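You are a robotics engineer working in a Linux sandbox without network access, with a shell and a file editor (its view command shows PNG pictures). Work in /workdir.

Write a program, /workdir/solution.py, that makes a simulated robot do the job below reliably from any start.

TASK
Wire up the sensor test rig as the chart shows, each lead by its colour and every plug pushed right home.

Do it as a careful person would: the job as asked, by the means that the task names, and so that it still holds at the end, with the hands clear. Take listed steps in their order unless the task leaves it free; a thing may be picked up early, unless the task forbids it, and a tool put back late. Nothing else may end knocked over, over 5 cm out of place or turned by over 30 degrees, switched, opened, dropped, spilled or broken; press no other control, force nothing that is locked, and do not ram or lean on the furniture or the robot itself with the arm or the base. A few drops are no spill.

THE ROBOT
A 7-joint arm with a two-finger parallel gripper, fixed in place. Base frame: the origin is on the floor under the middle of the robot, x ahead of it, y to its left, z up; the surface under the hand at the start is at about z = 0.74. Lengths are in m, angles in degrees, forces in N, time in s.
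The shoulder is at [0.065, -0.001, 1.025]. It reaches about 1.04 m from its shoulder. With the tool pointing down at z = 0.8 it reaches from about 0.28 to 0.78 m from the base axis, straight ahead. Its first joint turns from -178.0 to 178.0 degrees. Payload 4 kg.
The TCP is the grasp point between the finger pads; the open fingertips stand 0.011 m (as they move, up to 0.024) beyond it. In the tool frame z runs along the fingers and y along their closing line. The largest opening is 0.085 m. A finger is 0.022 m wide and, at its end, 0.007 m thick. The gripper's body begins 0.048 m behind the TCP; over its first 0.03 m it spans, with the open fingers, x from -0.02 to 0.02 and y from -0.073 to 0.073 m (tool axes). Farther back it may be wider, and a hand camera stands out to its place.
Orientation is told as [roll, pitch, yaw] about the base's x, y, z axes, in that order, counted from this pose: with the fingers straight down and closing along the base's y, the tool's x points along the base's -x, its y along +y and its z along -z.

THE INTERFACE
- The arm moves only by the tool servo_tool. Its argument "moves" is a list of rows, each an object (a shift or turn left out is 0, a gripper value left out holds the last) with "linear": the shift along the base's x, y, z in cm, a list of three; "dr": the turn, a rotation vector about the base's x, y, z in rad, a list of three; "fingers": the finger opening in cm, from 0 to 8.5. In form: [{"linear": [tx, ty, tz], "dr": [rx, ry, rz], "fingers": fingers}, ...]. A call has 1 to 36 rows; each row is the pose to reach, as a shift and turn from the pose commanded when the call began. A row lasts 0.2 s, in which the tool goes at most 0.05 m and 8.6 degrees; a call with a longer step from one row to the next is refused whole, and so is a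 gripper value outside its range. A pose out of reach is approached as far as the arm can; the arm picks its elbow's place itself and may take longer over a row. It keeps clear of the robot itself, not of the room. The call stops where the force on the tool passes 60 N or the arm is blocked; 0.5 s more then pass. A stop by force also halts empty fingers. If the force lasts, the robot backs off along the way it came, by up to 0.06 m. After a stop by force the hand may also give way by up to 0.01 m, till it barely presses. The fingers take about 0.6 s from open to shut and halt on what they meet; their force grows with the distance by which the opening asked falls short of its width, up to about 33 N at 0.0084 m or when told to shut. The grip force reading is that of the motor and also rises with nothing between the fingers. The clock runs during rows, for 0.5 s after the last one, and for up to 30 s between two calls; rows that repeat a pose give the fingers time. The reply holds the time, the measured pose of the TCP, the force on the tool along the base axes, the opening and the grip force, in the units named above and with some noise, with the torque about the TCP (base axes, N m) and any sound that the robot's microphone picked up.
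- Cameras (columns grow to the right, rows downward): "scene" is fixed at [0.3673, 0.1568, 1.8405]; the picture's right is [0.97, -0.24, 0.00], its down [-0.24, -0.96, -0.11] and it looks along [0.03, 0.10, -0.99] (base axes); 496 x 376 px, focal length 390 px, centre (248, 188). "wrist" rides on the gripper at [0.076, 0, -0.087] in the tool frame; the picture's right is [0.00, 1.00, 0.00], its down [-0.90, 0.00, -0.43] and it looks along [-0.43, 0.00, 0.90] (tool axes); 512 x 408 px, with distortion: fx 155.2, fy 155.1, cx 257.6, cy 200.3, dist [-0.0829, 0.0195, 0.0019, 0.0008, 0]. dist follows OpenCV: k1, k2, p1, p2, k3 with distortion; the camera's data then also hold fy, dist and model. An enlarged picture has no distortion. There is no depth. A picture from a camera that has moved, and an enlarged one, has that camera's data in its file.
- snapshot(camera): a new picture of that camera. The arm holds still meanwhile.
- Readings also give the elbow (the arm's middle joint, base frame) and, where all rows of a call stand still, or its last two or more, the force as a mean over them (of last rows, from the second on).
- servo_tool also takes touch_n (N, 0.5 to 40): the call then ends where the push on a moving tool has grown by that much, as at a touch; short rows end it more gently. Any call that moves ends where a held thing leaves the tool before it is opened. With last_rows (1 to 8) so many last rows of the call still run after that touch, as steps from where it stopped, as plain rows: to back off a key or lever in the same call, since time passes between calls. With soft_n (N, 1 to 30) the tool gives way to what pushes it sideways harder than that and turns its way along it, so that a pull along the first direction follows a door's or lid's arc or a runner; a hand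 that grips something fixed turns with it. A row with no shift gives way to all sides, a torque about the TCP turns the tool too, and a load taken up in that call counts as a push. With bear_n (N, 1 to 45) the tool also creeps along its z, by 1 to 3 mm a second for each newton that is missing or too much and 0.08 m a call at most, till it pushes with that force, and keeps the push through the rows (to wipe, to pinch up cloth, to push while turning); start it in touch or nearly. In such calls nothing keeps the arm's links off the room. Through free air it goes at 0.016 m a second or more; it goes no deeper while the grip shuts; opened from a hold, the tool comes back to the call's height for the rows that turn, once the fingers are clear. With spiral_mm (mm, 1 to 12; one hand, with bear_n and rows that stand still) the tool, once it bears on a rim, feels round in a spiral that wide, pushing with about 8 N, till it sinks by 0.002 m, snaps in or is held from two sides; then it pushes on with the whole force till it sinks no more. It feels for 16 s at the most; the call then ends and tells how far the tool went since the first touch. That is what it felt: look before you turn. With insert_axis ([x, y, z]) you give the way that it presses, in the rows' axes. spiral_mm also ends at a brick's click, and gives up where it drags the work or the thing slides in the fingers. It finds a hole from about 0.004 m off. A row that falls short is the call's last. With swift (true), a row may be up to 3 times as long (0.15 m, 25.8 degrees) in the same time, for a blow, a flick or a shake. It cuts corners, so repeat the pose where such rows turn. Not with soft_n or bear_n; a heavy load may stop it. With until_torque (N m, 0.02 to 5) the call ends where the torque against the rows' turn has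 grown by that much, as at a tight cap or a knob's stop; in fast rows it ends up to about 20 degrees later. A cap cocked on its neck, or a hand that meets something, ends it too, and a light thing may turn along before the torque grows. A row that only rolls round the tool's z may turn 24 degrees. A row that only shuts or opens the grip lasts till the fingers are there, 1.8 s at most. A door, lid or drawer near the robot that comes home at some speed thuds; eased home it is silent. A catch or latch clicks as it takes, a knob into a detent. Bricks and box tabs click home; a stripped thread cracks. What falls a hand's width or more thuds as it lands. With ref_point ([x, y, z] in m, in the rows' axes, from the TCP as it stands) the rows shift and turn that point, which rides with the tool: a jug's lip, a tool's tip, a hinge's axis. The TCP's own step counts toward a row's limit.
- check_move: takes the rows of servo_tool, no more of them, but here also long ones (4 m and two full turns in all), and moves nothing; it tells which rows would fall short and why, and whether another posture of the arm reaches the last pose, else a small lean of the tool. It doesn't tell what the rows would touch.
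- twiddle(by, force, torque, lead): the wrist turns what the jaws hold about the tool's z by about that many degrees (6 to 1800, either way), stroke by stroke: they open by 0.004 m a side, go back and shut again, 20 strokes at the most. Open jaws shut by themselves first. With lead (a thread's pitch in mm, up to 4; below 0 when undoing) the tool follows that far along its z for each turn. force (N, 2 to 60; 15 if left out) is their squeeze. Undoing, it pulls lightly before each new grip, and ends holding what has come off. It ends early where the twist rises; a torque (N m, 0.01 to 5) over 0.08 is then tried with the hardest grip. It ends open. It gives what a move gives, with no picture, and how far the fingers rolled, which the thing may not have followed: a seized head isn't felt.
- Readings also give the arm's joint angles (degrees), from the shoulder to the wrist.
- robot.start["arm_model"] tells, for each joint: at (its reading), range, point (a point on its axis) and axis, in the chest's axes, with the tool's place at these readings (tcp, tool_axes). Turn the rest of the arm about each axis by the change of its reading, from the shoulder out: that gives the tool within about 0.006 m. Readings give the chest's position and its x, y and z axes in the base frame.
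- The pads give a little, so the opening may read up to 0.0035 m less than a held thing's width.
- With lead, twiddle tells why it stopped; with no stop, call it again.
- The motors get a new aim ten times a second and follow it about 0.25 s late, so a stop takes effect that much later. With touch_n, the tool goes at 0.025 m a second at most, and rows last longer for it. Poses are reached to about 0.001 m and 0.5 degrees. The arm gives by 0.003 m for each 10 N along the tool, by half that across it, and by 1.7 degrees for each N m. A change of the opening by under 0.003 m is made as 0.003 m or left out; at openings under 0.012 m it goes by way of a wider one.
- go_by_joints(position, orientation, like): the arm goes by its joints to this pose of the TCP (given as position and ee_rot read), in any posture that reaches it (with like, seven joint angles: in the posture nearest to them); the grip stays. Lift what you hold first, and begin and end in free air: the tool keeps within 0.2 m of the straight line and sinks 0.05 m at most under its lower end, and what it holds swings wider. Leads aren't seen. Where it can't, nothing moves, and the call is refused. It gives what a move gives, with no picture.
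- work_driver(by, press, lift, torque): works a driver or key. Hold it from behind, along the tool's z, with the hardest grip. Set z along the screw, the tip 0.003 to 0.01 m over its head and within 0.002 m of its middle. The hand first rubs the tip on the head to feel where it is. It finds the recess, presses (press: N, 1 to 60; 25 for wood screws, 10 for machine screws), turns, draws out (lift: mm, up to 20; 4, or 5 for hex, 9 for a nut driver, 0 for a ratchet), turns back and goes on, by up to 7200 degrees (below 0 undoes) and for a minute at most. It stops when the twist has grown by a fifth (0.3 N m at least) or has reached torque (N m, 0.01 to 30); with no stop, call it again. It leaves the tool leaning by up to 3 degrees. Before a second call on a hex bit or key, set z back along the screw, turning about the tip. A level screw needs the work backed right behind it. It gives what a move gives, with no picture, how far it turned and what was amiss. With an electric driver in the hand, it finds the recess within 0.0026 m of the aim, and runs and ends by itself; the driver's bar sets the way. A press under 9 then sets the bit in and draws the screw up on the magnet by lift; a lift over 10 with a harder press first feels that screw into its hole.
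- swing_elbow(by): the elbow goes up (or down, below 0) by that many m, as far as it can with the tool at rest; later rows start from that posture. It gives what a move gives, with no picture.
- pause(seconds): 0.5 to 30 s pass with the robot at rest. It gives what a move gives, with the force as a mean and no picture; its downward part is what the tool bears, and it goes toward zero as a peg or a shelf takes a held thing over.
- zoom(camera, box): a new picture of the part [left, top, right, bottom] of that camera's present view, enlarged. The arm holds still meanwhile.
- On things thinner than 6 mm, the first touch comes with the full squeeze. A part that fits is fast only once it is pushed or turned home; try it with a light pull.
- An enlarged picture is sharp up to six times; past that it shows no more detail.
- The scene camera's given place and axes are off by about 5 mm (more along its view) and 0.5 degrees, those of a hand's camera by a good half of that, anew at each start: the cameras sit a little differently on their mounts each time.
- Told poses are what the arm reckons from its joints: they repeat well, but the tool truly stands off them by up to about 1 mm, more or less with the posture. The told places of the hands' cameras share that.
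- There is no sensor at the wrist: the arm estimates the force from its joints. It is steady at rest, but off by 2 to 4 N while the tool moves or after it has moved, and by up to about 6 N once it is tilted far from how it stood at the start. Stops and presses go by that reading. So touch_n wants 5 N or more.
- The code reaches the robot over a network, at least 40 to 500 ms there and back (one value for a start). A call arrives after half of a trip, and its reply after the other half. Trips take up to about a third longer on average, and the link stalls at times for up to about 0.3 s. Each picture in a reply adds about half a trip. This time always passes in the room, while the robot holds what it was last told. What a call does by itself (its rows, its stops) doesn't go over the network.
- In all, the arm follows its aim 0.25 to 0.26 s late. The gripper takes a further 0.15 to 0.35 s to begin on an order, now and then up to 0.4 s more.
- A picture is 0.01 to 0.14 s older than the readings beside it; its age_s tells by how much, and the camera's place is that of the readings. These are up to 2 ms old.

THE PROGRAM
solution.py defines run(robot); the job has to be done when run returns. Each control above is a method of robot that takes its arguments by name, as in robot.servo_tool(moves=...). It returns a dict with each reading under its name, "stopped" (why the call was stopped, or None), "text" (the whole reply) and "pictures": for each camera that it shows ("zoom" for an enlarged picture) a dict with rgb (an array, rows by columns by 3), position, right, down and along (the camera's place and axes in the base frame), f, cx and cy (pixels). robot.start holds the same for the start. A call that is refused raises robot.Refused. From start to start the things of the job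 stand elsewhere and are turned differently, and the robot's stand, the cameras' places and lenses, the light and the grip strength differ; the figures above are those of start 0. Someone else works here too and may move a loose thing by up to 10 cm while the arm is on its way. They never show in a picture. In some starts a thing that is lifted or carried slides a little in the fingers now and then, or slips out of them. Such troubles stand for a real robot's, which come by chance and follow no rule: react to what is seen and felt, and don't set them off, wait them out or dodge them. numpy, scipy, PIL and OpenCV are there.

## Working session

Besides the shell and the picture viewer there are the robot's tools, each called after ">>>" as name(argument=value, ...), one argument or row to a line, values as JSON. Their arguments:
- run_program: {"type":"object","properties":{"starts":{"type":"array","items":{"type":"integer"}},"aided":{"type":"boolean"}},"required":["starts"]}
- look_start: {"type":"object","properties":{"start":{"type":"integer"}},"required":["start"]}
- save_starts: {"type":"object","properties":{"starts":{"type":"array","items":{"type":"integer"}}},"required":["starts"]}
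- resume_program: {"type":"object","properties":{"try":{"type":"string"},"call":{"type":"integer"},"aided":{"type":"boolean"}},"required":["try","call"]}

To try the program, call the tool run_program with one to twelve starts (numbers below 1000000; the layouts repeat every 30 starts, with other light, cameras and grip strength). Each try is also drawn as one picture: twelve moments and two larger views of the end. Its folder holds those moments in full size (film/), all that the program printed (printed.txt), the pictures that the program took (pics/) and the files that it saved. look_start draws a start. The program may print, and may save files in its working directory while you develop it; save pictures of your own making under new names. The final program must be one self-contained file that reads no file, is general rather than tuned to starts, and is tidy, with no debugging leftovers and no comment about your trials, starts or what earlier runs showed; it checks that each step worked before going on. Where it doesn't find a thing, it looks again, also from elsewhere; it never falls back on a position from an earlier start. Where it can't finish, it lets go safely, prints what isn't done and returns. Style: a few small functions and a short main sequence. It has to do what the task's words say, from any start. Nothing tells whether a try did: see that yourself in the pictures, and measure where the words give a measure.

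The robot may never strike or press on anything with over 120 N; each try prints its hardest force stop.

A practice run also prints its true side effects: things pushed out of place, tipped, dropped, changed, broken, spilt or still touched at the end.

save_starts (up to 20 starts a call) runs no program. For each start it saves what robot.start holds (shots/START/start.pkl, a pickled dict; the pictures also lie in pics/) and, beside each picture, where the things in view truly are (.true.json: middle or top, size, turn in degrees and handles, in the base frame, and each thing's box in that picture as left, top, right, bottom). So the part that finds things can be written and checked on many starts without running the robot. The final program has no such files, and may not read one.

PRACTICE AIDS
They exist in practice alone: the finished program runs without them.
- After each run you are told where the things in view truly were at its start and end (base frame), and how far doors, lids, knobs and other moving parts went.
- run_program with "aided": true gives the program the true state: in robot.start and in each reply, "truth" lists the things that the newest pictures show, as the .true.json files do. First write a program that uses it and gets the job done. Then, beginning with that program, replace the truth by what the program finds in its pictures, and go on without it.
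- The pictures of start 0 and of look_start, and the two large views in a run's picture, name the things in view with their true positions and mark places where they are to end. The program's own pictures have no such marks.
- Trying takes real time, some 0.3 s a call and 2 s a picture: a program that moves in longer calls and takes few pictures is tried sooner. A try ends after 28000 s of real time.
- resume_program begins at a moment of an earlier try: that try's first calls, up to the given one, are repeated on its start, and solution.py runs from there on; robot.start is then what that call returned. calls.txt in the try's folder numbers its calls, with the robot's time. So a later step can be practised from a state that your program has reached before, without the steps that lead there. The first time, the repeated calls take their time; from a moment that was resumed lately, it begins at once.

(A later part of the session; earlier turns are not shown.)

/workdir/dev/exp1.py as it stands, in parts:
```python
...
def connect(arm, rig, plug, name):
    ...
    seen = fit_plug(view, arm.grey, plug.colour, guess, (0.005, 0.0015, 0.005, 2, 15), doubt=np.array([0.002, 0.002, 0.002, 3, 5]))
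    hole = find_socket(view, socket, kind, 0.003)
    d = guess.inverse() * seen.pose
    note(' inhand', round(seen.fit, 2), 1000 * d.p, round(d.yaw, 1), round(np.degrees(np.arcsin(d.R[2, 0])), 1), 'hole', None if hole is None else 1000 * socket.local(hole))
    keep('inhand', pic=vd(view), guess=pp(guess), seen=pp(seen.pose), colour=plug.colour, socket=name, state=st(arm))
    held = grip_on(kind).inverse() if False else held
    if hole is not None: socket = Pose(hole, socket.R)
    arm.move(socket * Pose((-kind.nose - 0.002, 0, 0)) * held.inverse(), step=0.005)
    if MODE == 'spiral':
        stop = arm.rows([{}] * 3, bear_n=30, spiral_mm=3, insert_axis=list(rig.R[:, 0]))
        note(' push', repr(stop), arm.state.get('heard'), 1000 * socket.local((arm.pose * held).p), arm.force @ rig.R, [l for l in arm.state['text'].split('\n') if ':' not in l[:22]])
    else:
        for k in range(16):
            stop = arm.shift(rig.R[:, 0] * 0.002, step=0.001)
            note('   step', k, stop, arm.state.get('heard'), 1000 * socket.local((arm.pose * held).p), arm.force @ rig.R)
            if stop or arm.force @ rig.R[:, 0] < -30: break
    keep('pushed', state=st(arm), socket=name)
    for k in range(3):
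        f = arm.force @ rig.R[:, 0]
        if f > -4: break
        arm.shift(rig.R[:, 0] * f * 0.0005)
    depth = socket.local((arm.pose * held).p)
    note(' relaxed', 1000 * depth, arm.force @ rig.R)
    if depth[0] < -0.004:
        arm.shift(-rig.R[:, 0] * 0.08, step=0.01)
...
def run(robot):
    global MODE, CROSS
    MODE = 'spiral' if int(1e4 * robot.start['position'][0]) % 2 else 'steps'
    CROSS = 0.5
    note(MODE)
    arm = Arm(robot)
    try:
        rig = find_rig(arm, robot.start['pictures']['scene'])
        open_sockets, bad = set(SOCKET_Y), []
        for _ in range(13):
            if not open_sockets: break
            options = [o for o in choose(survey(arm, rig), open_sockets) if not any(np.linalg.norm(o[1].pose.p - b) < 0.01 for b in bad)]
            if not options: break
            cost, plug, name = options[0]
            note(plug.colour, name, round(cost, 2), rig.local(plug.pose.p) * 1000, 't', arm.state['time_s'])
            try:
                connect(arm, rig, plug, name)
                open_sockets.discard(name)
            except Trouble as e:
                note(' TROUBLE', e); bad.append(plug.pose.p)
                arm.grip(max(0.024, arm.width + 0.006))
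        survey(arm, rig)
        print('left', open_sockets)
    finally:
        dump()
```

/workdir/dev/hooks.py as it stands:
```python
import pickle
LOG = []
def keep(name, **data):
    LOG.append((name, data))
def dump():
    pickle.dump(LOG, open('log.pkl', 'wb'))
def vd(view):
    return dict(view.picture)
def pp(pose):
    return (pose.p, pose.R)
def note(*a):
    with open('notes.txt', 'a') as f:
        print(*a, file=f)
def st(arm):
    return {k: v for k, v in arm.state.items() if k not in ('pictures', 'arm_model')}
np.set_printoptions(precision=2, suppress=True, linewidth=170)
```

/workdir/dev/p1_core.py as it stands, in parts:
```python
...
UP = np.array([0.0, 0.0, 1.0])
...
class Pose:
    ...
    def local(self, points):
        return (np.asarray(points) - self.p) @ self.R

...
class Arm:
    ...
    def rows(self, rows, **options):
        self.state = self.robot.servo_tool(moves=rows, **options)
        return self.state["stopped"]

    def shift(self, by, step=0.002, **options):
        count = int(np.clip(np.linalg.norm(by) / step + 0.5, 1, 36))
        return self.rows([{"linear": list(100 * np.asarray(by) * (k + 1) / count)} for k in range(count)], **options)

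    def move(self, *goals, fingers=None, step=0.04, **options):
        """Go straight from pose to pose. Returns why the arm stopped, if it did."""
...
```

>>> run_program(
  starts=[0,1,2,3,5,7],
  aided=true,
)

```text
start 0: the program crashed; ended at 117 s after 39 calls; force stops 0; side effects: none; picture: runs/009_start0/film.png
truly, at the start (base frame, m): blue lead middle [0.509, 0.111, 0.743]; blue plug middle [0.502, 0.235, 0.744], turned -21.0 degrees; blue plug middle [0.598, 0.197, 0.744], turned -21.0 degrees; yellow lead middle [0.141, 0.551, 0.743]; yellow plug middle [0.222, 0.648, 0.746], turned -64.0 degrees; yellow plug middle [0.267, 0.554, 0.746], turned -64.0 degrees; green lead middle [0.37, 0.298, 0.743]; green plug middle [0.434, 0.414, 0.746], turned -60.0 degrees; green plug middle [0.486, 0.324, 0.746], turned -60.0 degrees; white lead middle [0.207, 0.362, 0.743]; white plug middle [0.292, 0.452, 0.744], turned -68.0 degrees; white plug middle [0.331, 0.356, 0.744], turned -68.0 degrees; red lead middle [0.694, 0.014, 0.743]; red plug middle [0.691, 0.138, 0.745], turned -23.0 degrees; red plug middle [0.786, 0.098, 0.745], turned -23.0 degrees
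truly, at the end (base frame, m): blue lead middle [0.509, 0.111, 0.743]; blue plug middle [0.502, 0.235, 0.744], turned -21.0 degrees; blue plug middle [0.598, 0.197, 0.744], turned -21.0 degrees; yellow lead middle [0.141, 0.551, 0.743]; yellow plug middle [0.222, 0.648, 0.746], turned -64.0 degrees; yellow plug middle [0.267, 0.554, 0.746], turned -64.0 degrees; green lead middle [0.391, 0.317, 0.753]; green plug middle [0.434, 0.414, 0.746], turned -61.0 degrees; green plug middle [0.494, 0.388, 0.783], turned -45.0 degrees; white lead middle [0.207, 0.362, 0.743]; white plug middle [0.292, 0.452, 0.744], turned -68.0 degrees; white plug middle [0.331, 0.356, 0.744], turned -68.0 degrees; red lead middle [0.694, 0.014, 0.743]; red plug middle [0.691, 0.138, 0.745], turned -23.0 degrees; red plug middle [0.786, 0.098, 0.745], turned -23.0 degrees; wiring chart middle [0.677, 0.603, 0.873], turned -29.0 degrees
Traceback (most recent call last):
  File "solution.py", line 705, in run
    connect(arm, rig, plug, name)
    ~~~~~~~^^^^^^^^^^^^^^^^^^^^^^
  File "solution.py", line 682, in connect
    arm.move(arm.pose + 0.035 * UP - 0.005 * rig.R[:, 0], step=0.02)
             ~~~~~~~~~~~~~~~~~~~~~~^~~~~~~~~~~~~~~~~~~~~
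TypeError: unsupported operand type(s) for -: 'Pose' and 'float'

start 1: the program crashed; ended at 124 s after 55 calls; force stops 0; side effects: none; picture: runs/009_start1/film.png
truly, at the start (base frame, m): blue lead middle [0.532, 0.064, 0.743]; blue plug middle [0.526, 0.188, 0.744], turned -22.0 degrees; blue plug middle [0.623, 0.149, 0.744], turned -22.0 degrees; yellow lead middle [0.297, 0.344, 0.743]; yellow plug middle [0.336, 0.464, 0.746], turned -42.0 degrees; yellow plug middle [0.413, 0.394, 0.746], turned -42.0 degrees; green lead middle [0.433, 0.236, 0.743]; green plug middle [0.497, 0.345, 0.746], turned -55.0 degrees; green plug middle [0.557, 0.26, 0.746], turned -55.0 degrees; white lead middle [0.316, 0.196, 0.742]; white plug middle [0.37, 0.308, 0.744], turned -50.0 degrees; white plug middle [0.436, 0.228, 0.745], turned -50.0 degrees; red lead middle [0.664, -0.026, 0.743]; red plug middle [0.704, 0.092, 0.745], turned -43.0 degrees; red plug middle [0.78, 0.021, 0.745], turned -43.0 degrees
truly, at the end (base frame, m): blue lead middle [0.532, 0.064, 0.743]; blue plug middle [0.526, 0.188, 0.744], turned -22.0 degrees; blue plug middle [0.623, 0.149, 0.744], turned -22.0 degrees; yellow lead middle [0.297, 0.344, 0.743]; yellow plug middle [0.336, 0.464, 0.746], turned -42.0 degrees; yellow plug middle [0.413, 0.394, 0.746], turned -42.0 degrees; green lead middle [0.452, 0.238, 0.752]; green plug middle [0.529, 0.353, 0.782], turned -45.0 degrees; green plug middle [0.557, 0.26, 0.746], turned -55.0 degrees; white plug middle [0.37, 0.308, 0.744], turned -50.0 degrees; white plug middle [0.437, 0.228, 0.745], turned -50.0 degrees; red lead middle [0.664, -0.026, 0.743]; red plug middle [0.704, 0.092, 0.745], turned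 -43.0 degrees; red plug middle [0.78, 0.021, 0.745], turned -43.0 degrees; wiring chart middle [0.73, 0.564, 0.873], turned -54.0 degrees
Traceback (most recent call last):
  File "solution.py", line 705, in run
    connect(arm, rig, plug, name)
    ~~~~~~~^^^^^^^^^^^^^^^^^^^^^^
  File "solution.py", line 682, in connect
    arm.move(arm.pose + 0.035 * UP - 0.005 * rig.R[:, 0], step=0.02)
             ~~~~~~~~~~~~~~~~~~~~~~^~~~~~~~~~~~~~~~~~~~~
TypeError: unsupported operand type(s) for -: 'Pose' and 'float'

start 2: the program crashed; ended at 113 s after 39 calls; force stops 0; side effects: none; picture: runs/009_start2/film.png
truly, at the start (base frame, m): blue lead middle [0.383, 0.146, 0.743]; blue plug middle [0.487, 0.215, 0.745], turned -80.0 degrees; blue plug middle [0.503, 0.11, 0.744], turned -82.0 degrees; yellow lead middle [0.15, 0.35, 0.742]; yellow plug middle [0.239, 0.44, 0.746], turned -69.0 degrees; yellow plug middle [0.276, 0.343, 0.746], turned -69.0 degrees; green lead middle [0.448, 0.176, 0.745]; green plug middle [0.467, 0.299, 0.746], turned -35.0 degrees; green plug middle [0.558, 0.244, 0.746], turned -35.0 degrees; white lead middle [0.415, 0.256, 0.743]; white plug middle [0.476, 0.364, 0.744], turned -54.0 degrees; white plug middle [0.537, 0.28, 0.744], turned -54.0 degrees; red lead middle [0.684, -0.03, 0.743]; red plug middle [0.761, 0.068, 0.745], turned -63.0 degrees; red plug middle [0.808, -0.025, 0.745], turned -63.0 degrees
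truly, at the end (base frame, m): blue lead middle [0.383, 0.146, 0.743]; blue plug middle [0.487, 0.215, 0.745], turned -80.0 degrees; blue plug middle [0.503, 0.11, 0.744], turned -82.0 degrees; yellow lead middle [0.274, 0.376, 0.755]; yellow plug middle [0.437, 0.445, 0.783], turned -45.0 degrees; yellow plug middle [0.279, 0.339, 0.746], turned -48.0 degrees; green lead middle [0.448, 0.176, 0.745]; green plug middle [0.467, 0.299, 0.746], turned -35.0 degrees; green plug middle [0.558, 0.244, 0.746], turned -35.0 degrees; white lead middle [0.415, 0.256, 0.743]; white plug middle [0.476, 0.364, 0.744], turned -54.0 degrees; white plug middle [0.537, 0.28, 0.744], turned -54.0 degrees; red lead middle [0.684, -0.03, 0.743]; red plug middle [0.761, 0.068, 0.745], turned -63.0 degrees; red plug middle [0.808, -0.025, 0.745], turned -63.0 degrees; wiring chart middle [0.679, 0.575, 0.873], turned -36.0 degrees
Traceback (most recent call last):
  File "solution.py", line 705, in run
    connect(arm, rig, plug, name)
    ~~~~~~~^^^^^^^^^^^^^^^^^^^^^^
  File "solution.py", line 682, in connect
    arm.move(arm.pose + 0.035 * UP - 0.005 * rig.R[:, 0], step=0.02)
             ~~~~~~~~~~~~~~~~~~~~~~^~~~~~~~~~~~~~~~~~~~~
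TypeError: unsupported operand type(s) for -: 'Pose' and 'float'

start 3: the program crashed; ended at 123 s after 55 calls; force stops 0; side effects: none; picture: runs/009_start3/film.png
truly, at the start (base frame, m): blue lead middle [0.312, -0.34, 0.743]; blue plug middle [0.431, -0.301, 0.744], turned -95.0 degrees; blue plug middle [0.418, -0.406, 0.744], turned -97.0 degrees; yellow lead middle [0.341, 0.109, 0.743]; yellow plug middle [0.457, 0.16, 0.746], turned -91.0 degrees; yellow plug middle [0.455, 0.056, 0.746], turned -91.0 degrees; green lead middle [0.362, -0.292, 0.744]; green plug middle [0.467, -0.248, 0.746], turned -81.0 degrees; green plug middle [0.483, -0.351, 0.746], turned -81.0 degrees; white lead middle [0.342, -0.016, 0.743]; white plug middle [0.464, 0.005, 0.744], turned -105.0 degrees; white plug middle [0.438, -0.095, 0.744], turned -105.0 degrees; red lead middle [0.335, -0.441, 0.745]; red plug middle [0.416, -0.329, 0.748], turned -55.0 degrees; red plug middle [0.452, -0.448, 0.745], turned -60.0 degrees
truly, at the end (base frame, m): blue lead middle [0.312, -0.34, 0.743]; blue plug middle [0.431, -0.301, 0.744], turned -94.0 degrees; blue plug middle [0.418, -0.406, 0.744], turned -98.0 degrees; yellow lead middle [0.341, 0.109, 0.743]; yellow plug middle [0.457, 0.16, 0.746], turned -91.0 degrees; yellow plug middle [0.455, 0.056, 0.746], turned -91.0 degrees; green lead middle [0.397, -0.25, 0.753]; green plug middle [0.524, -0.175, 0.782], turned -90.0 degrees; green plug middle [0.483, -0.351, 0.746], turned -80.0 degrees; white lead middle [0.342, -0.016, 0.743]; white plug middle [0.464, 0.005, 0.744], turned -105.0 degrees; white plug middle [0.438, -0.095, 0.744], turned -105.0 degrees; red lead middle [0.335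, -0.441, 0.745]; red plug middle [0.416, -0.329, 0.748], turned -56.0 degrees; red plug middle [0.452, -0.448, 0.745], turned -60.0 degrees; wiring chart middle [0.816, -0.217, 0.873], turned -84.0 degrees
Traceback (most recent call last):
  File "solution.py", line 705, in run
    connect(arm, rig, plug, name)
    ~~~~~~~^^^^^^^^^^^^^^^^^^^^^^
  File "solution.py", line 682, in connect
    arm.move(arm.pose + 0.035 * UP - 0.005 * rig.R[:, 0], step=0.02)
             ~~~~~~~~~~~~~~~~~~~~~~^~~~~~~~~~~~~~~~~~~~~
TypeError: unsupported operand type(s) for -: 'Pose' and 'float'

start 5: the program crashed; ended at 147 s after 56 calls; force stops 0; side effects: none; picture: runs/009_start5/film.png
truly, at the start (base frame, m): blue lead middle [0.252, -0.232, 0.743]; blue plug middle [0.361, -0.171, 0.744], turned -86.0 degrees; blue plug middle [0.368, -0.275, 0.744], turned -85.0 degrees; yellow lead middle [0.297, 0.078, 0.744]; yellow plug middle [0.402, 0.149, 0.746], turned -79.0 degrees; yellow plug middle [0.42, 0.047, 0.746], turned -82.0 degrees; green lead middle [0.341, -0.286, 0.743]; green plug middle [0.445, -0.215, 0.746], turned -80.0 degrees; green plug middle [0.463, -0.318, 0.746], turned -80.0 degrees; white lead middle [0.358, 0.007, 0.743]; white plug middle [0.481, -0.009, 0.744], turned -122.0 degrees; white plug middle [0.426, -0.097, 0.744], turned -122.0 degrees; red lead middle [0.377, -0.56, 0.743]; red plug middle [0.481, -0.491, 0.745], turned -81.0 degrees; red plug middle [0.497, -0.594, 0.745], turned -81.0 degrees
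truly, at the end (base frame, m): blue lead middle [0.364, -0.156, 0.754]; blue plug middle [0.363, -0.163, 0.744], turned -116.0 degrees; blue plug middle [0.521, -0.095, 0.782], turned -90.0 degrees; yellow lead middle [0.297, 0.078, 0.744]; yellow plug middle [0.402, 0.149, 0.746], turned -79.0 degrees; yellow plug middle [0.42, 0.047, 0.746], turned -82.0 degrees; green lead middle [0.341, -0.286, 0.743]; green plug middle [0.445, -0.215, 0.746], turned -80.0 degrees; green plug middle [0.463, -0.318, 0.746], turned -80.0 degrees; white lead middle [0.358, 0.007, 0.743]; white plug middle [0.481, -0.009, 0.744], turned -122.0 degrees; white plug middle [0.426, -0.097, 0.744], turned -122.0 degrees; red lead middle [0.377, -0.56, 0.743]; red plug middle [0.481, -0.491, 0.745], turned -81.0 degrees; red plug middle [0.497, -0.594, 0.745], turned -81.0 degrees; wiring chart middle [0.806, -0.25, 0.873], turned -101.0 degrees
Traceback (most recent call last):
  File "solution.py", line 705, in run
    connect(arm, rig, plug, name)
    ~~~~~~~^^^^^^^^^^^^^^^^^^^^^^
  File "solution.py", line 682, in connect
    arm.move(arm.pose + 0.035 * UP - 0.005 * rig.R[:, 0], step=0.02)
             ~~~~~~~~~~~~~~~~~~~~~~^~~~~~~~~~~~~~~~~~~~~
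TypeError: unsupported operand type(s) for -: 'Pose' and 'float'

start 7: the program crashed; ended at 169 s after 58 calls; force stops 0; side effects: none; picture: runs/009_start7/film.png
truly, at the start (base frame, m): blue lead middle [0.436, 0.139, 0.743]; blue plug middle [0.514, 0.246, 0.744], turned -64.0 degrees; blue plug middle [0.55, 0.145, 0.744], turned -49.0 degrees; yellow lead middle [0.205, 0.368, 0.743]; yellow plug middle [0.269, 0.476, 0.746], turned -55.0 degrees; yellow plug middle [0.329, 0.391, 0.746], turned -55.0 degrees; green lead middle [0.415, 0.146, 0.744]; green plug middle [0.469, 0.259, 0.746], turned -50.0 degrees; green plug middle [0.537, 0.18, 0.746], turned -51.0 degrees; white lead middle [0.298, 0.274, 0.743]; white plug middle [0.379, 0.369, 0.744], turned -65.0 degrees; white plug middle [0.423, 0.274, 0.744], turned -65.0 degrees; red lead middle [0.678, -0.087, 0.743]; red plug middle [0.644, 0.033, 0.745], turned -9.0 degrees; red plug middle [0.747, 0.017, 0.745], turned -9.0 degrees
truly, at the end (base frame, m): blue lead middle [0.436, 0.139, 0.743]; blue plug middle [0.514, 0.246, 0.744], turned -64.0 degrees; blue plug middle [0.55, 0.145, 0.744], turned -49.0 degrees; yellow lead middle [0.205, 0.368, 0.743]; yellow plug middle [0.269, 0.476, 0.746], turned -55.0 degrees; yellow plug middle [0.329, 0.391, 0.746], turned -55.0 degrees; green lead middle [0.415, 0.146, 0.744]; green plug middle [0.469, 0.259, 0.746], turned -50.0 degrees; green plug middle [0.537, 0.18, 0.746], turned -51.0 degrees; white lead middle [0.298, 0.274, 0.743]; white plug middle [0.379, 0.369, 0.744], turned -65.0 degrees; white plug middle [0.423, 0.274, 0.744], turned -65.0 degrees; red lead middle [0.672, -0.062, 0.752]; red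 plug middle [0.644, 0.034, 0.745], turned -12.0 degrees; red plug middle [0.757, 0.05, 0.782], turned -45.0 degrees; red log book middle [1.057, 0.187, 0.749], turned -53.0 degrees
Traceback (most recent call last):
  File "solution.py", line 705, in run
    connect(arm, rig, plug, name)
    ~~~~~~~^^^^^^^^^^^^^^^^^^^^^^
  File "solution.py", line 682, in connect
    arm.move(arm.pose + 0.035 * UP - 0.005 * rig.R[:, 0], step=0.02)
             ~~~~~~~~~~~~~~~~~~~~~~^~~~~~~~~~~~~~~~~~~~~
TypeError: unsupported operand type(s) for -: 'Pose' and 'float'
```

```bash
cd /workdir/runs; for s in 0 1 2 3 5 7; do echo == $s; grep -v '^loose' 009_start$s/notes.txt; done
```

```text
== 0
spiral
green LAN 2 1.0 [-50.54 -42.34   6.  ] t 97.4
 hover 0.87
 down None [-1.41 -0.49  0.  ] [ 0.8  0.8 -0.7]
 grip 0.0141 33.1 [0.3 0.3 0.5]
 carried None 0.0141 [ 0.9 -0.7  2.3]
 inhand 0.71 [ 1.48 -0.24 -0.54] -0.8 1.1 hole [ 0.   -0.48  0.84]
 push 'stopped in row 3: it sank and bears again, or is held from two sides; the commanded pose is now the measured one' snap [ 0.27 -0.   -0.9 ] [-1.84  0.42 -1.1 ] ["joints allow a turn about the tool's z of: [360.0, -40.0]", 'the tool went since the first touch: [0.0078, 0.0076, 0.0019]']
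 relaxed [ 0.27 -0.   -0.9 ] [-1.84  0.42 -1.1 ]
== 1
steps
green LAN 2 0.5 [-28.3   15.76   6.  ] t 93.4
 hover 0.88
 down None [ 0.11  0.14 -0.19] [-0.8  0.3  1.2]
 grip 0.0141 22.3 [-1.1  0.5  1.2]
 carried None 0.0141 [0.1 0.1 0.8]
 inhand 0.77 [ 1.27  0.02 -0.59] 0.1 1.5 hole [ 0.   -0.36  0.24]
   step 0 None None [-13.2    0.48   0.77] [-1.56 -0.71  0.9 ]
   step 1 None None [-11.36   0.15   0.57] [-1.13 -1.27  0.8 ]
   step 2 None None [-10.16  -0.13  -0.31] [-4.81  0.28 -1.4 ]
   step 3 None None [-9.14 -0.38 -0.24] [-5.52  0.28 -0.6 ]
   step 4 None None [-6.34 -0.31 -0.31] [-5.3  -0.21  1.  ]
   step 5 None None [-6.13 -0.31 -0.27] [-6.15  0.5  -0.1 ]
   step 6 None None [-5.43 -0.24 -0.44] [-8.98  0.21  0.3 ]
   step 7 None None [-4.72  0.04 -0.24] [-11.53   0.21   3.2 ]
   step 8 None None [-4.05  0.04 -0.18] [-14.92   0.5    4.3 ]
   step 9 None None [-3.48 -0.27 -0.15] [-16.83   1.27   4.7 ]
   step 10 None snap [ 0.41 -0.28 -0.38] [-12.87   0.28   4.8 ]
   step 11 None None [ 0.41 -0.35 -0.35] [-16.19   1.35   6.3 ]
   step 12 None None [ 0.48 -0.35 -0.32] [-20.15   0.64   7.8 ]
   step 13 None None [ 0.54 -0.35 -0.39] [-23.97   1.21   9.1 ]
   step 14 None None [ 0.75 -0.34 -0.66] [-26.52   1.91   9.4 ]
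   step 15 None None [ 1.24 -0.27 -1.09] [-28.85   2.69   9.2 ]
 relaxed [ 0.94 -0.13 -1.17] [-3.39  1.7   0.  ]
== 2
spiral
yellow SCANNER 0.5 [-146.31  314.55    6.  ] t 94.0
 hover 0.85
 down None [-0.26  0.05  0.72] [ 2.5 -0.1  2. ]
 grip 0.0139 24.0 [1.8 0.2 1.1]
 carried None 0.0139 [0.4 1.  0.5]
 inhand 0.71 [2.07 0.21 0.02] 0.3 1.9 hole [ 0.   -0.48  0.36]
 push 'stopped in row 3: it sank and bears again, or is held from two sides; the commanded pose is now the measured one' snap [ 1.89 -0.2  -2.48] [-2.62  1.34  1.9 ] ["joints allow a turn about the tool's z of: [360.0, -40.0]", 'the tool went since the first touch: [0.01, 0.0104, 0.0011]']
 relaxed [ 1.89 -0.2  -2.48] [-2.62  1.34  1.9 ]
== 3
steps
green LAN 2 0.53 [-56.3  -69.76   6.  ] t 74.1
 hover 0.86
 down None [ 0.16  0.68 -0.18] [0.7 0.1 1. ]
 grip 0.014 23.0 [1.3 0.  0.5]
 carried None 0.014 [1.  0.8 0.5]
 inhand 0.75 [ 1.49  0.27 -0.59] -0.1 1.3 hole [-0.    0.24  0.36]
   step 0 None None [-13.38  -0.22   1.1 ] [ 1.3 -0.   0.1]
   step 1 None None [-11.32  -0.22  -0.03] [-0.9  0.  -0.1]
   step 2 None None [-10.25  -0.32   0.04] [-2.3  0.3  0.4]
   step 3 None None [-9.29 -0.33  0.1 ] [-4.3  -0.69  1.6 ]
   step 4 None None [-6.99 -0.23  0.1 ] [-2.8 -0.6  1.4]
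   step 5 None None [-6.86 -0.16  0.13] [-3.6 -0.8  0.6]
   step 6 None None [-5.86 -0.29  0.03] [-8.3   0.41  3.3 ]
   step 7 None None [-5.3  -0.36 -0.2 ] [-10.3    0.01   3.9 ]
   step 8 None None [-4.57 -0.31  0.03] [-12.7    0.22   5.  ]
   step 9 None snap [-0.4  -0.53  0.1 ] [-8.5   0.41  4.1 ]
   step 10 None None [-0.34 -0.42  0.06] [-12.1   -0.18   5.6 ]
   step 11 None None [-0.27 -0.52  0.13] [-13.6   -0.08   6.1 ]
   step 12 None None [-0.25 -0.45  0.06] [-17.1   -0.68   7.2 ]
   step 13 None None [-0.26 -0.31 -0.44] [-19.8    0.13   6.1 ]
   step 14 None None [-0.07 -0.26 -0.65] [-23.3    0.83   7.5 ]
   step 15 None None [ 0.36 -0.5  -1.21] [-25.7   -0.37   8.2 ]
 relaxed [ 0.36 -0.53 -1.34] [-3.7 -0.5 -1.1]
== 5
steps
blue USB 1 0.5 [-153.05  -97.78    4.25] t 84.8
 hover 0.85
 down None [-0.31  0.29 -0.13] [-0.5 -0.9  2.9]
 grip 0.016 31.5 [-0.2 -1.   3.4]
 carried None 0.016 [-1.  -0.2 -0.7]
 inhand 0.74 [1.13 0.01 0.04] 0.2 1.9 hole [-0.   -0.24  0.36]
   step 0 None None [-10.19  -0.29  -0.61] [-0.6  1.6  0.3]
   step 1 None None [-8.23 -0.59 -0.45] [-2.5  0.8  1.6]
   step 2 None None [-7.17 -0.49 -0.58] [-4.   1.4  2.6]
   step 3 None None [-6.01 -0.13 -0.72] [-6.6  -0.29  3.6 ]
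   step 4 None None [-5.59 -0.03 -0.69] [-8.8  -0.29  4.2 ]
   step 5 None None [-4.53 -0.23 -0.42] [-10.    -0.79   2.4 ]
   step 6 None None [-4.07 -0.38 -0.66] [-12.9   -0.09   3.4 ]
   step 7 None None [-3.75  0.02 -0.73] [-16.    -0.08   5.6 ]
   step 8 None snap [ 0.93  0.02 -0.46] [-11.    -0.59   6.2 ]
   step 9 None None [ 0.89 -0.02 -0.39] [-13.5   -1.59   7.  ]
   step 10 None None [ 0.91  0.03 -0.46] [-16.4   -0.78   8.3 ]
   step 11 None None [ 0.93  0.03 -0.43] [-18.5   -1.28   8.8 ]
   step 12 None None [ 0.95 -0.02 -0.4 ] [-22.7   -0.58  10.3 ]
   step 13 None None [ 0.93 -0.   -0.51] [-26.    -1.47  11.5 ]
   step 14 None None [ 1.15  0.18 -0.68] [-29.1   -0.77  13.  ]
   step 15 None None [ 1.11  0.18 -0.61] [-31.    -1.17  14.  ]
 relaxed [ 1.03  0.04 -0.78] [-1.9 -0.2  1. ]
== 7
steps
red BATTERY 0.51 [ -33.94 -333.26    5.5 ] t 104.9
 hover 0.87
 down None [0.59 0.03 1.02] [ 2.5  0.8 -0.4]
 grip 0.0112 33.9 [2.3 0.6 0.1]
 carried None 0.0108 [ 1.   1.2 -0.6]
 inhand 0.74 [ 0.45 -0.99  0.4 ] -0.5 0.7 hole [0. 0. 0.]
   step 0 None None [-10.06  -0.31  -0.1 ] [ 0.78 -0.78  0.1 ]
   step 1 None None [-9.04  0.22  0.17] [-1.55  1.27  0.3 ]
   step 2 None None [-7.91  0.18  0.07] [-2.97  1.27  0.6 ]
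   step 3 None None [-6.57  0.08  0.2 ] [-4.95  2.27  1.9 ]
   step 4 None None [-6.58  0.1   0.23] [-7.92  3.82  3.1 ]
   step 5 None None [-5.3   0.16  0.1 ] [-8.69  4.6   3.3 ]
   step 6 None None [-4.81  0.2   0.03] [-11.38   5.17   4.5 ]
   step 7 None None [-4.57  0.31 -0.  ] [-12.58   4.96   4.4 ]
   step 8 None None [-3.97  0.28  0.06] [-14.85   6.09   5.2 ]
   step 9 None snap [0.14 0.16 0.03] [-11.24   4.18   4.  ]
   step 10 None None [0.1  0.18 0.1 ] [-14.7    4.96   5.  ]
   step 11 None None [0.17 0.22 0.03] [-18.31   6.16   6.3 ]
   step 12 None None [0.2  0.12 0.1 ] [-20.78   7.23   7.2 ]
   step 13 None None [ 0.15  0.14 -0.  ] [-24.11   8.01   8.2 ]
   step 14 None None [ 0.36  0.14 -0.27] [-26.3    8.65   8.2 ]
   step 15 None None [ 0.45  0.26 -0.57] [-28.7   9.5   9.5]
 relaxed [ 0.4   0.31 -0.77] [-0.42  0.99 -0.6 ]
```

```bash
cd /workdir/dev; python3 - <<'EOF'
s=open('exp1.py').read()
a=s.index("    if MODE == 'spiral':"); b=s.index("    keep('pushed'")
s=s[:a]+'''    stop = arm.shift(rig.R[:, 0] * (kind.nose + 0.022), step=0.001, touch_n=22)
    note(' push', repr(stop), arm.state.get('heard'), 1000 * socket.local((arm.pose * held).p), arm.force @ rig.R)
    if 'snap' not in str(arm.state.get('heard')):
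        stop = arm.rows([{}] * 3, bear_n=26, spiral_mm=3, insert_axis=list(rig.R[:, 0]))
        note(' SPIRAL', repr(stop), arm.state.get('heard'), 1000 * socket.local((arm.pose * held).p), arm.force @ rig.R)
'''+s[b:]
s=s.replace("arm.move(arm.pose + 0.035 * UP - 0.005 * rig.R[:, 0], step=0.02)","arm.move(arm.pose + (0.035 * UP - 0.005 * rig.R[:, 0]), step=0.02)")
s=s.replace("    MODE = 'spiral' if int(1e4 * robot.start['position'][0]) % 2 else 'steps'\n    CROSS = 0.5\n    note(MODE)\n","    CROSS = 0.5\n")
open('exp1.py','w').write(s)
EOF
cat p1_core.py p2_rig.py p3_plugs.py hooks.py exp1.py > ../solution.py
```

```text
(no output)
```

>>> run_program(
  starts=[0,1,2,3,5,7],
  aided=true,
)

```text
start 0: the program ran to its end; ended at 748 s after 252 calls; force stops 0; side effects: none; picture: runs/010_start0/film.png
truly, at the start (base frame, m): blue lead middle [0.509, 0.111, 0.743]; blue plug middle [0.502, 0.235, 0.744], turned -21.0 degrees; blue plug middle [0.598, 0.197, 0.744], turned -21.0 degrees; yellow lead middle [0.141, 0.551, 0.743]; yellow plug middle [0.222, 0.648, 0.746], turned -64.0 degrees; yellow plug middle [0.267, 0.554, 0.746], turned -64.0 degrees; green lead middle [0.37, 0.298, 0.743]; green plug middle [0.434, 0.414, 0.746], turned -60.0 degrees; green plug middle [0.486, 0.324, 0.746], turned -60.0 degrees; white lead middle [0.207, 0.362, 0.743]; white plug middle [0.292, 0.452, 0.744], turned -68.0 degrees; white plug middle [0.331, 0.356, 0.744], turned -68.0 degrees; red lead middle [0.694, 0.014, 0.743]; red plug middle [0.691, 0.138, 0.745], turned -23.0 degrees; red plug middle [0.786, 0.098, 0.745], turned -23.0 degrees
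truly, at the end (base frame, m): blue lead middle [0.481, 0.292, 0.77]; blue plug middle [0.472, 0.273, 0.745], turned 9.0 degrees; blue plug middle [0.436, 0.443, 0.782], turned -45.0 degrees; yellow lead middle [0.354, 0.393, 0.77]; yellow plug middle [0.367, 0.516, 0.782], turned -45.0 degrees; yellow plug middle [0.466, 0.417, 0.782], turned 135.0 degrees; green lead middle [0.482, 0.278, 0.764]; green plug middle [0.608, 0.275, 0.782], turned -45.0 degrees; green plug middle [0.494, 0.388, 0.782], turned -45.0 degrees; white lead middle [0.54, 0.236, 0.777]; white plug middle [0.496, 0.323, 0.761], turned -68.0 degrees; white plug middle [0.661, 0.218, 0.783], turned 135.0 degrees; red lead middle [0.588, 0.192, 0.772]; red plug middle [0.722, 0.157, 0.782], turned -46.0 degrees; red plug middle [0.549, 0.33, 0.782], turned -45.0 degrees; wiring chart middle [0.677, 0.603, 0.873], turned -29.0 degrees
left {'CAMERA'}

start 1: the program ran to its end; ended at 698 s after 256 calls; force stops 0; side effects: none; picture: runs/010_start1/film.png
truly, at the start (base frame, m): blue lead middle [0.532, 0.064, 0.743]; blue plug middle [0.526, 0.188, 0.744], turned -22.0 degrees; blue plug middle [0.623, 0.149, 0.744], turned -22.0 degrees; yellow lead middle [0.297, 0.344, 0.743]; yellow plug middle [0.336, 0.464, 0.746], turned -42.0 degrees; yellow plug middle [0.413, 0.394, 0.746], turned -42.0 degrees; green lead middle [0.433, 0.236, 0.743]; green plug middle [0.497, 0.345, 0.746], turned -55.0 degrees; green plug middle [0.557, 0.26, 0.746], turned -55.0 degrees; white lead middle [0.316, 0.196, 0.742]; white plug middle [0.37, 0.308, 0.744], turned -50.0 degrees; white plug middle [0.436, 0.228, 0.745], turned -50.0 degrees; red lead middle [0.664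, -0.026, 0.743]; red plug middle [0.704, 0.092, 0.745], turned -43.0 degrees; red plug middle [0.78, 0.021, 0.745], turned -43.0 degrees
truly, at the end (base frame, m): blue lead middle [0.38, 0.401, 0.773]; blue plug middle [0.33, 0.549, 0.782], turned 136.0 degrees; blue plug middle [0.471, 0.407, 0.782], turned -45.0 degrees; yellow lead middle [0.495, 0.246, 0.759]; yellow plug middle [0.396, 0.279, 0.746], turned 31.0 degrees; yellow plug middle [0.502, 0.38, 0.782], turned -41.0 degrees; green lead middle [0.493, 0.273, 0.764]; green plug middle [0.53, 0.353, 0.782], turned -45.0 degrees; green plug middle [0.643, 0.24, 0.782], turned -45.0 degrees; white lead middle [0.554, 0.172, 0.759]; white plug middle [0.696, 0.182, 0.782], turned -45.0 degrees; white plug middle [0.474, 0.255, 0.744], turned 43.0 degrees; red lead middle [0.616, 0.147, 0.769]; red plug middle [0.757, 0.121, 0.782], turned -45.0 degrees; red plug middle [0.584, 0.294, 0.782], turned -45.0 degrees
left set()

start 2: the program ran to its end; ended at 704 s after 250 calls; force stops 0; side effects: none; picture: runs/010_start2/film.png
truly, at the start (base frame, m): blue lead middle [0.383, 0.146, 0.743]; blue plug middle [0.487, 0.215, 0.745], turned -80.0 degrees; blue plug middle [0.503, 0.11, 0.744], turned -82.0 degrees; yellow lead middle [0.15, 0.35, 0.742]; yellow plug middle [0.239, 0.44, 0.746], turned -69.0 degrees; yellow plug middle [0.276, 0.343, 0.746], turned -69.0 degrees; green lead middle [0.448, 0.176, 0.745]; green plug middle [0.467, 0.299, 0.746], turned -35.0 degrees; green plug middle [0.558, 0.244, 0.746], turned -35.0 degrees; white lead middle [0.415, 0.256, 0.743]; white plug middle [0.476, 0.364, 0.744], turned -54.0 degrees; white plug middle [0.537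, 0.28, 0.744], turned -54.0 degrees; red lead middle [0.684, -0.03, 0.743]; red plug middle [0.761, 0.068, 0.745], turned -63.0 degrees; red plug middle [0.808, -0.025, 0.745], turned -63.0 degrees
truly, at the end (base frame, m): blue lead middle [0.353, 0.337, 0.763]; blue plug middle [0.489, 0.231, 0.744], turned 83.0 degrees; blue plug middle [0.365, 0.514, 0.782], turned -45.0 degrees; yellow lead middle [0.467, 0.298, 0.772]; yellow plug middle [0.438, 0.445, 0.782], turned -44.0 degrees; yellow plug middle [0.537, 0.346, 0.782], turned -45.0 degrees; green lead middle [0.549, 0.176, 0.76]; green plug middle [0.562, 0.314, 0.782], turned -44.0 degrees; green plug middle [0.678, 0.204, 0.782], turned -45.0 degrees; white lead middle [0.583, 0.19, 0.771]; white plug middle [0.731, 0.147, 0.782], turned -46.0 degrees; white plug middle [0.591, 0.287, 0.782], turned -45.0 degrees; red lead middle [0.643, 0.109, 0.772]; red plug middle [0.793, 0.086, 0.782], turned -45.0 degrees; red plug middle [0.62, 0.259, 0.782], turned -45.0 degrees; wiring chart middle [0.679, 0.575, 0.873], turned -36.0 degrees
left {'USB 1'}

start 3: the program ran to its end; ended at 660 s after 249 calls; force stops 0; side effects: none; picture: runs/010_start3/film.png
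truly, at the start (base frame, m): blue lead middle [0.312, -0.34, 0.743]; blue plug middle [0.431, -0.301, 0.744], turned -95.0 degrees; blue plug middle [0.418, -0.406, 0.744], turned -97.0 degrees; yellow lead middle [0.341, 0.109, 0.743]; yellow plug middle [0.457, 0.16, 0.746], turned -91.0 degrees; yellow plug middle [0.455, 0.056, 0.746], turned -91.0 degrees; green lead middle [0.362, -0.292, 0.744]; green plug middle [0.467, -0.248, 0.746], turned -81.0 degrees; green plug middle [0.483, -0.351, 0.746], turned -81.0 degrees; white lead middle [0.342, -0.016, 0.743]; white plug middle [0.464, 0.005, 0.744], turned -105.0 degrees; white plug middle [0.438, -0.095, 0.744], turned -105.0 degrees; red lead middle [0.335, -0.441, 0.745]; red plug middle [0.416, -0.329, 0.748], turned -55.0 degrees; red plug middle [0.452, -0.448, 0.745], turned -60.0 degrees
truly, at the end (base frame, m): blue lead middle [0.454, 0.024, 0.766]; blue plug middle [0.521, 0.105, 0.782], turned -90.0 degrees; blue plug middle [0.521, -0.095, 0.782], turned -91.0 degrees; yellow lead middle [0.447, -0.089, 0.774]; yellow plug middle [0.524, 0.005, 0.782], turned -90.0 degrees; yellow plug middle [0.524, -0.135, 0.782], turned -90.0 degrees; green lead middle [0.453, -0.246, 0.778]; green plug middle [0.524, -0.175, 0.782], turned -89.0 degrees; green plug middle [0.524, -0.335, 0.782], turned -90.0 degrees; white lead middle [0.453, -0.332, 0.766]; white plug middle [0.521, -0.215, 0.782], turned -90.0 degrees; white plug middle [0.521, -0.413, 0.782], turned -90.0 degrees; red lead middle [0.426, -0.374, 0.762]; red plug middle [0.521, -0.255, 0.782], turned -90.0 degrees; red plug middle [0.521, -0.5, 0.782], turned -91.0 degrees
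left set()

start 5: the program crashed; ended at 179 s after 53 calls; force stops 0; side effects: none; picture: runs/010_start5/film.png
truly, at the start (base frame, m): blue lead middle [0.252, -0.232, 0.743]; blue plug middle [0.361, -0.171, 0.744], turned -86.0 degrees; blue plug middle [0.368, -0.275, 0.744], turned -85.0 degrees; yellow lead middle [0.297, 0.078, 0.744]; yellow plug middle [0.402, 0.149, 0.746], turned -79.0 degrees; yellow plug middle [0.42, 0.047, 0.746], turned -82.0 degrees; green lead middle [0.341, -0.286, 0.743]; green plug middle [0.445, -0.215, 0.746], turned -80.0 degrees; green plug middle [0.463, -0.318, 0.746], turned -80.0 degrees; white lead middle [0.358, 0.007, 0.743]; white plug middle [0.481, -0.009, 0.744], turned -122.0 degrees; white plug middle [0.426, -0.097, 0.744], turned -122.0 degrees; red lead middle [0.377, -0.56, 0.743]; red plug middle [0.481, -0.491, 0.745], turned -81.0 degrees; red plug middle [0.497, -0.594, 0.745], turned -81.0 degrees
truly, at the end (base frame, m): blue lead middle [0.364, -0.157, 0.754]; blue plug middle [0.363, -0.162, 0.744], turned -115.0 degrees; blue plug middle [0.521, -0.095, 0.782], turned -90.0 degrees; yellow lead middle [0.297, 0.078, 0.744]; yellow plug middle [0.402, 0.149, 0.746], turned -79.0 degrees; yellow plug middle [0.42, 0.047, 0.746], turned -82.0 degrees; green lead middle [0.341, -0.286, 0.743]; green plug middle [0.445, -0.215, 0.746], turned -80.0 degrees; green plug middle [0.463, -0.318, 0.746], turned -80.0 degrees; white lead middle [0.358, 0.007, 0.743]; white plug middle [0.481, -0.009, 0.744], turned -122.0 degrees; white plug middle [0.426, -0.097, 0.744], turned -122.0 degrees; red lead middle [0.377, -0.56, 0.743]; red plug middle [0.481, -0.491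, 0.745], turned -81.0 degrees; red plug middle [0.497, -0.594, 0.745], turned -81.0 degrees; wiring chart middle [0.806, -0.25, 0.873], turned -101.0 degrees
Traceback (most recent call last):
  File "solution.py", line 700, in run
    connect(arm, rig, plug, name)
    ~~~~~~~^^^^^^^^^^^^^^^^^^^^^^
  File "solution.py", line 645, in connect
    held = pick(arm, rig, plug, name)
  File "solution.py", line 626, in pick
    travel(arm, rig, plug.pose * grip + 0.04 * UP, then=[plug.pose * grip, socket_pose(rig, name) * grip], fingers=kind.width + 0.006)
    ~~~~~~^^^^^^^^^^^^^^^^^^^^^^^^^^^^^^^^^^^^^^^^^^^^^^^^^^^^^^^^^^^^^^^^^^^^^^^^^^^^^^^^^^^^^^^^^^^^^^^^^^^^^^^^^^^^^^^^^^^^^^^^^^^^
  File "solution.py", line 375, in travel
    raise Trouble("out of the arm's reach")
<run_path>.Trouble: out of the arm's reach

During handling of the above exception, another exception occurred:

Traceback (most recent call last):
  File "solution.py", line 704, in run
    arm.grip(max(0.024, arm.width + 0.006))
    ~~~~~~~~^^^^^^^^^^^^^^^^^^^^^^^^^^^^^^^
  File "solution.py", line 253, in grip
    self.rows([{"fingers": 100 * width}] * 2)
    ~~~~~~~~~^^^^^^^^^^^^^^^^^^^^^^^^^^^^^^^^
  File "solution.py", line 226, in rows
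    self.state = self.robot.servo_tool(moves=rows, **options)
                 ~~~~~~~~~~~~~~~~~~~~~^^^^^^^^^^^^^^^^^^^^^^^
Refused: 9.08 is not a number from 0 to 8.5

start 7: the program ran to its end; ended at 806 s after 253 calls; force stops 0; side effects: none; picture: runs/010_start7/film.png
truly, at the start (base frame, m): blue lead middle [0.436, 0.139, 0.743]; blue plug middle [0.514, 0.246, 0.744], turned -64.0 degrees; blue plug middle [0.55, 0.145, 0.744], turned -49.0 degrees; yellow lead middle [0.205, 0.368, 0.743]; yellow plug middle [0.269, 0.476, 0.746], turned -55.0 degrees; yellow plug middle [0.329, 0.391, 0.746], turned -55.0 degrees; green lead middle [0.415, 0.146, 0.744]; green plug middle [0.469, 0.259, 0.746], turned -50.0 degrees; green plug middle [0.537, 0.18, 0.746], turned -51.0 degrees; white lead middle [0.298, 0.274, 0.743]; white plug middle [0.379, 0.369, 0.744], turned -65.0 degrees; white plug middle [0.423, 0.274, 0.744], turned -65.0 degrees; red lead middle [0.678, -0.087, 0.743]; red plug middle [0.644, 0.033, 0.745], turned -9.0 degrees; red plug middle [0.747, 0.017, 0.745], turned -9.0 degrees
truly, at the end (base frame, m): blue lead middle [0.451, 0.171, 0.755]; blue plug middle [0.471, 0.336, 0.78], turned -44.0 degrees; blue plug middle [0.576, 0.139, 0.747], turned -40.0 degrees; yellow lead middle [0.383, 0.296, 0.766]; yellow plug middle [0.501, 0.31, 0.782], turned -45.0 degrees; yellow plug middle [0.402, 0.409, 0.782], turned -45.0 degrees; green lead middle [0.503, 0.151, 0.761]; green plug middle [0.529, 0.282, 0.782], turned -45.0 degrees; green plug middle [0.637, 0.165, 0.783], turned -48.0 degrees; white lead middle [0.571, 0.123, 0.775]; white plug middle [0.556, 0.252, 0.782], turned -45.0 degrees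; white plug middle [0.696, 0.112, 0.782], turned 135.0 degrees; red lead middle [0.607, 0.067, 0.76]; red plug middle [0.583, 0.223, 0.783], turned -45.0 degrees; red plug middle [0.757, 0.05, 0.782], turned -45.0 degrees
left {'CAMERA'}
```

```bash
cd /workdir/runs; for s in 0 1; do echo == $s; grep -v -e '^loose' -e relaxed -e '^ down None' -e '^ carried None' 010_start$s/notes.txt | sed 's/; the commanded pose is now the measured one//; s/stopped in row//' | cut -c1-150 | tr -s ' ' | awk '/^ /{printf "%s |",$0;next}{printf "\n%s ||",$0}'; echo; done
```

```text
== 0

yellow SCANNER 0.81 [ -7.88 372.59 6. ] t 97.8 || hover 0.87 | grip 0.0141 32.6 [1.3 0.6 1.3] | inhand 0.7 [ 1.95 -0.01 -0.24] -0.5 2.6 hole [ 0. -0.12 0.6 ] | push " 30: the force on the tool changed by as much as was asked; the commanded pose now lies on the row's line, as far along as the tool got" snap [ | seated 0.6 [0.55 0.16 0. ] |
green LAN 2 1.0 [-51.54 -41.34 6. ] t 147.8 || hover 0.87 | grip 0.0141 32.6 [ 0. -2.2 3.6] | inhand 0.76 [ 1.48 0.29 -0.9 ] 0.1 1.4 hole [0. 0.12 0.24] | push " 29: the force on the tool changed by as much as was asked; the commanded pose now lies on the row's line, as far along as the tool got" snap [ | seated 0.87 [ 1.5 -0.01 -0. ] |
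white USB 2 0.71 [-92.84 184.21 4.25] t 215.5 || hover 0.88 | grip 0.0161 32.7 [2.2 0.3 7. ] | inhand 0.53 [ 1.93 0.89 -0.81] -2.5 0.6 hole [-0. -0.12 0.36] | push " 17: the force on the tool changed by as much as was asked; the commanded pose now lies on the row's line, as far along as the tool got" None [ | SPIRAL ' 3: it sank and bears again, or is held from two sides' None [-2.85 -2.31 1.43] [-1.56 -1.27 -0.3 ] | seated 0.8 [-4.37 -0.4 0. ] |
red BATTERY 1.0 [ -35.31 -310.38 5.5 ] t 308.4 || hover 0.84 | grip 0.0112 32.9 [ 1. -1.4 1.8] | inhand 0.74 [ 1.47 -0.04 -0.38] 0.2 4.9 hole [0. 0.12 0. ] | push " 25: the force on the tool changed by as much as was asked; the commanded pose now lies on the row's line, as far along as the tool got" snap [ | seated 0.87 [ 0.28 -0.24 0. ] |
green RADIO 1.07 [-23.54 59.66 6. ] t 376.3 || hover 0.87 | grip 0.0141 32.5 [0.6 1.6 1.9] | inhand 0.74 [ 1.61 -0.82 -0.54] -0.6 1.5 hole [-0. -0.12 0.48] | push " 30: the force on the tool changed by as much as was asked; the commanded pose now lies on the row's line, as far along as the tool got" snap [ | seated 0.83 [ 0.05 0.07 -0. ] |
yellow LAN 1 0.02 [-53.83 245.55 6. ] t 446.3 || hover 0.85 | grip 0.0141 33.0 [ 1.4 -0.4 0.4] | inhand 0.74 [ 1.48 -0.29 -0.56] -0.7 2.0 hole [0. 0. 0.48] | push " 29: the force on the tool changed by as much as was asked; the commanded pose now lies on the row's line, as far along as the tool got" snap [ | seated 0.83 [0.91 0.4 0. ] |
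red DC IN 0.05 [ 1.69 -407.38 5.5 ] t 499.4 || hover 0.85 | grip 0.0108 33.0 [ 0.9 -0.2 0.3] | inhand 0.76 [ 1.24 -0.74 0.12] -0.2 4.9 hole [-0. -0.12 0.24] | push " 24: the force on the tool changed by as much as was asked; the commanded pose now lies on the row's line, as far along as the tool got" snap [ | seated 0.85 [ 0.36 0. -0. ] |
blue USB 1 0.67 [ -59.31 -202.08 4.25] t 549.5 || hover 0.88 | grip 0.0161 33.0 [ 0.4 -0.5 2.3] | inhand 0.76 [ 1.24 0.54 -0.3 ] -0.2 2.3 hole [ 0. -0.24 0.24] | push " 27: the force on the tool changed by as much as was asked; the commanded pose now lies on the row's line, as far along as the tool got" snap [ | seated 0.82 [1.45 0.16 0. ] |
white RECEIVER 0.0 [-153.43 69.79 4.25] t 637.5 || hover 0.93 | grip 0.0161 32.9 [-0.4 -0.2 2. ] | inhand 0.5 [ 2.31 -1.54 -0.83] -1.5 -2.1 hole [0. 0.36 0. ] | push " 25: the force on the tool changed by as much as was asked; the commanded pose now lies on the row's line, as far along as the tool got" snap [ | seated 0.87 [ 1.22 -0.5 -0. ] |
blue CAMERA 0.08 [ 5.95 93.22 4.25] t 688.2 || TROUBLE the arm fell short of its goal |
== 1

yellow SCANNER 0.5 [-57.1 216. 6. ] t 93.3 || hover 0.87 | grip 0.0141 22.5 [-0.6 1.4 1.7] | inhand 0.72 [ 1.94 0.2 -0.44] -0.4 1.7 hole [-0. -0.24 0. ] | push " 26: the force on the tool changed by as much as was asked; the commanded pose now lies on the row's line, as far along as the tool got" snap [ | seated 0.6 [ 0.33 -0.12 -0. ] |
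green LAN 2 0.5 [-28.3 15.76 6. ] t 138.2 || hover 0.87 | grip 0.0141 22.7 [-0.3 -0.2 2.9] | inhand 0.75 [ 1.4 -0.93 -0.59] -0.4 0.9 hole [-0. -0.36 0.12] | push " 27: the force on the tool changed by as much as was asked; the commanded pose now lies on the row's line, as far along as the tool got" snap [ | seated 0.87 [ 0.44 -0.34 0. ] |
yellow LAN 1 0.08 [-53.15 113.12 6. ] t 185.4 || hover 0.87 | grip 0.0141 22.7 [-0.7 1.7 1.5] | inhand 0.78 [ 1.28 -0.6 -0.43] 0.1 2.3 hole [-0. -0.24 0. ] | push " 28: the force on the tool changed by as much as was asked; the commanded pose now lies on the row's line, as far along as the tool got" snap [ | seated 0.84 [ 0.22 -0.22 0. ] |
green RADIO 0.42 [-45.3 -87.24 6. ] t 232.0 || hover 0.88 | grip 0.0141 22.9 [0.3 1.2 1.6] | inhand 0.79 [ 1.45 0.27 -0.65] 0.3 1.4 hole [-0. -0.24 0. ] | push " 28: the force on the tool changed by as much as was asked; the commanded pose now lies on the row's line, as far along as the tool got" snap [ | seated 0.87 [ 0.23 -0.41 -0. ] |
blue USB 1 0.74 [ -76.31 -204.08 4.25] t 277.5 || hover 0.88 | grip 0.0161 23.0 [-0.5 0.9 1.5] | inhand 0.77 [0.64 0.3 0.08] -0.0 1.7 hole [ 0. -0.48 -0.24] | push " 25: the force on the tool changed by as much as was asked; the commanded pose now lies on the row's line, as far along as the tool got" snap [ | seated 0.82 [1.26 0.06 0. ] |
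blue CAMERA 0.09 [-105.84 -85.79 4.25] t 364.0 || hover 0.74 | grip 0.0161 23.4 [-0.3 0.9 1.9] | inhand 0.76 [-0.51 -0.13 1.24] -0.2 4.3 hole [ 0. 0. -0.24] | push " 25: the force on the tool changed by as much as was asked; the commanded pose now lies on the row's line, as far along as the tool got" snap [ | seated 0.63 [ 0.47 -0.37 0. ] |
white USB 2 1.0 [-132.84 29.79 4.25] t 433.0 || hover 0.94 | grip 0.0161 22.3 [-0.8 0.1 1.8] | carried 6: the held thing left the tool 0.0 [-0.4 1.2 -0.9] | inhand 0.28 [ 4.22 -0.68 5.01] 2.3 1.1 hole None | push " 28: the force on the tool changed by as much as was asked; the commanded pose now lies on the row's line, as far along as the tool got" None [ | SPIRAL None None [ 3.82 -1.2 -2.02] [-7.85 4.88 5. ] | seated 0.28 [-6.33 0.25 -0. ] |
red BATTERY 1.0 [ -57.5 -307. 5.5] t 500.3 || hover 0.85 | grip 0.0112 22.8 [-0.1 1.2 0.4] | inhand 0.75 [ 1.26 0.07 -0.12] -0.4 2.8 hole [0. 0.12 0. ] | push " 24: the force on the tool changed by as much as was asked; the commanded pose now lies on the row's line, as far along as the tool got" snap [ | seated 0.87 [-0.27 -0.55 -0. ] |
red DC IN 0.06 [ -54.55 -408.82 5.5 ] t 564.0 || hover 0.87 | grip 0.0112 22.1 [-0.6 -0.3 1.1] | inhand 0.76 [ 0.93 -0.61 -0.02] -0.5 1.8 hole [-0. -0.24 -0.36] | push " 24: the force on the tool changed by as much as was asked; the commanded pose now lies on the row's line, as far along as the tool got" snap [ | seated 0.86 [ 0.13 -0.66 0. ] |
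white RECEIVER 0.95 [-138.05 79.78 4.25] t 631.4 || hover 0.81 | grip 0.0161 23.0 [-0.7 -1.3 5.8] | inhand 0.48 [ 1.1 -0.14 0.46] 3.0 -1.3 hole [-0. -0.6 -0.12] | push " 25: the force on the tool changed by as much as was asked; the commanded pose now lies on the row's line, as far along as the tool got" snap [ | seated 0.88 [ 0.67 0.18 -0. ] |
```

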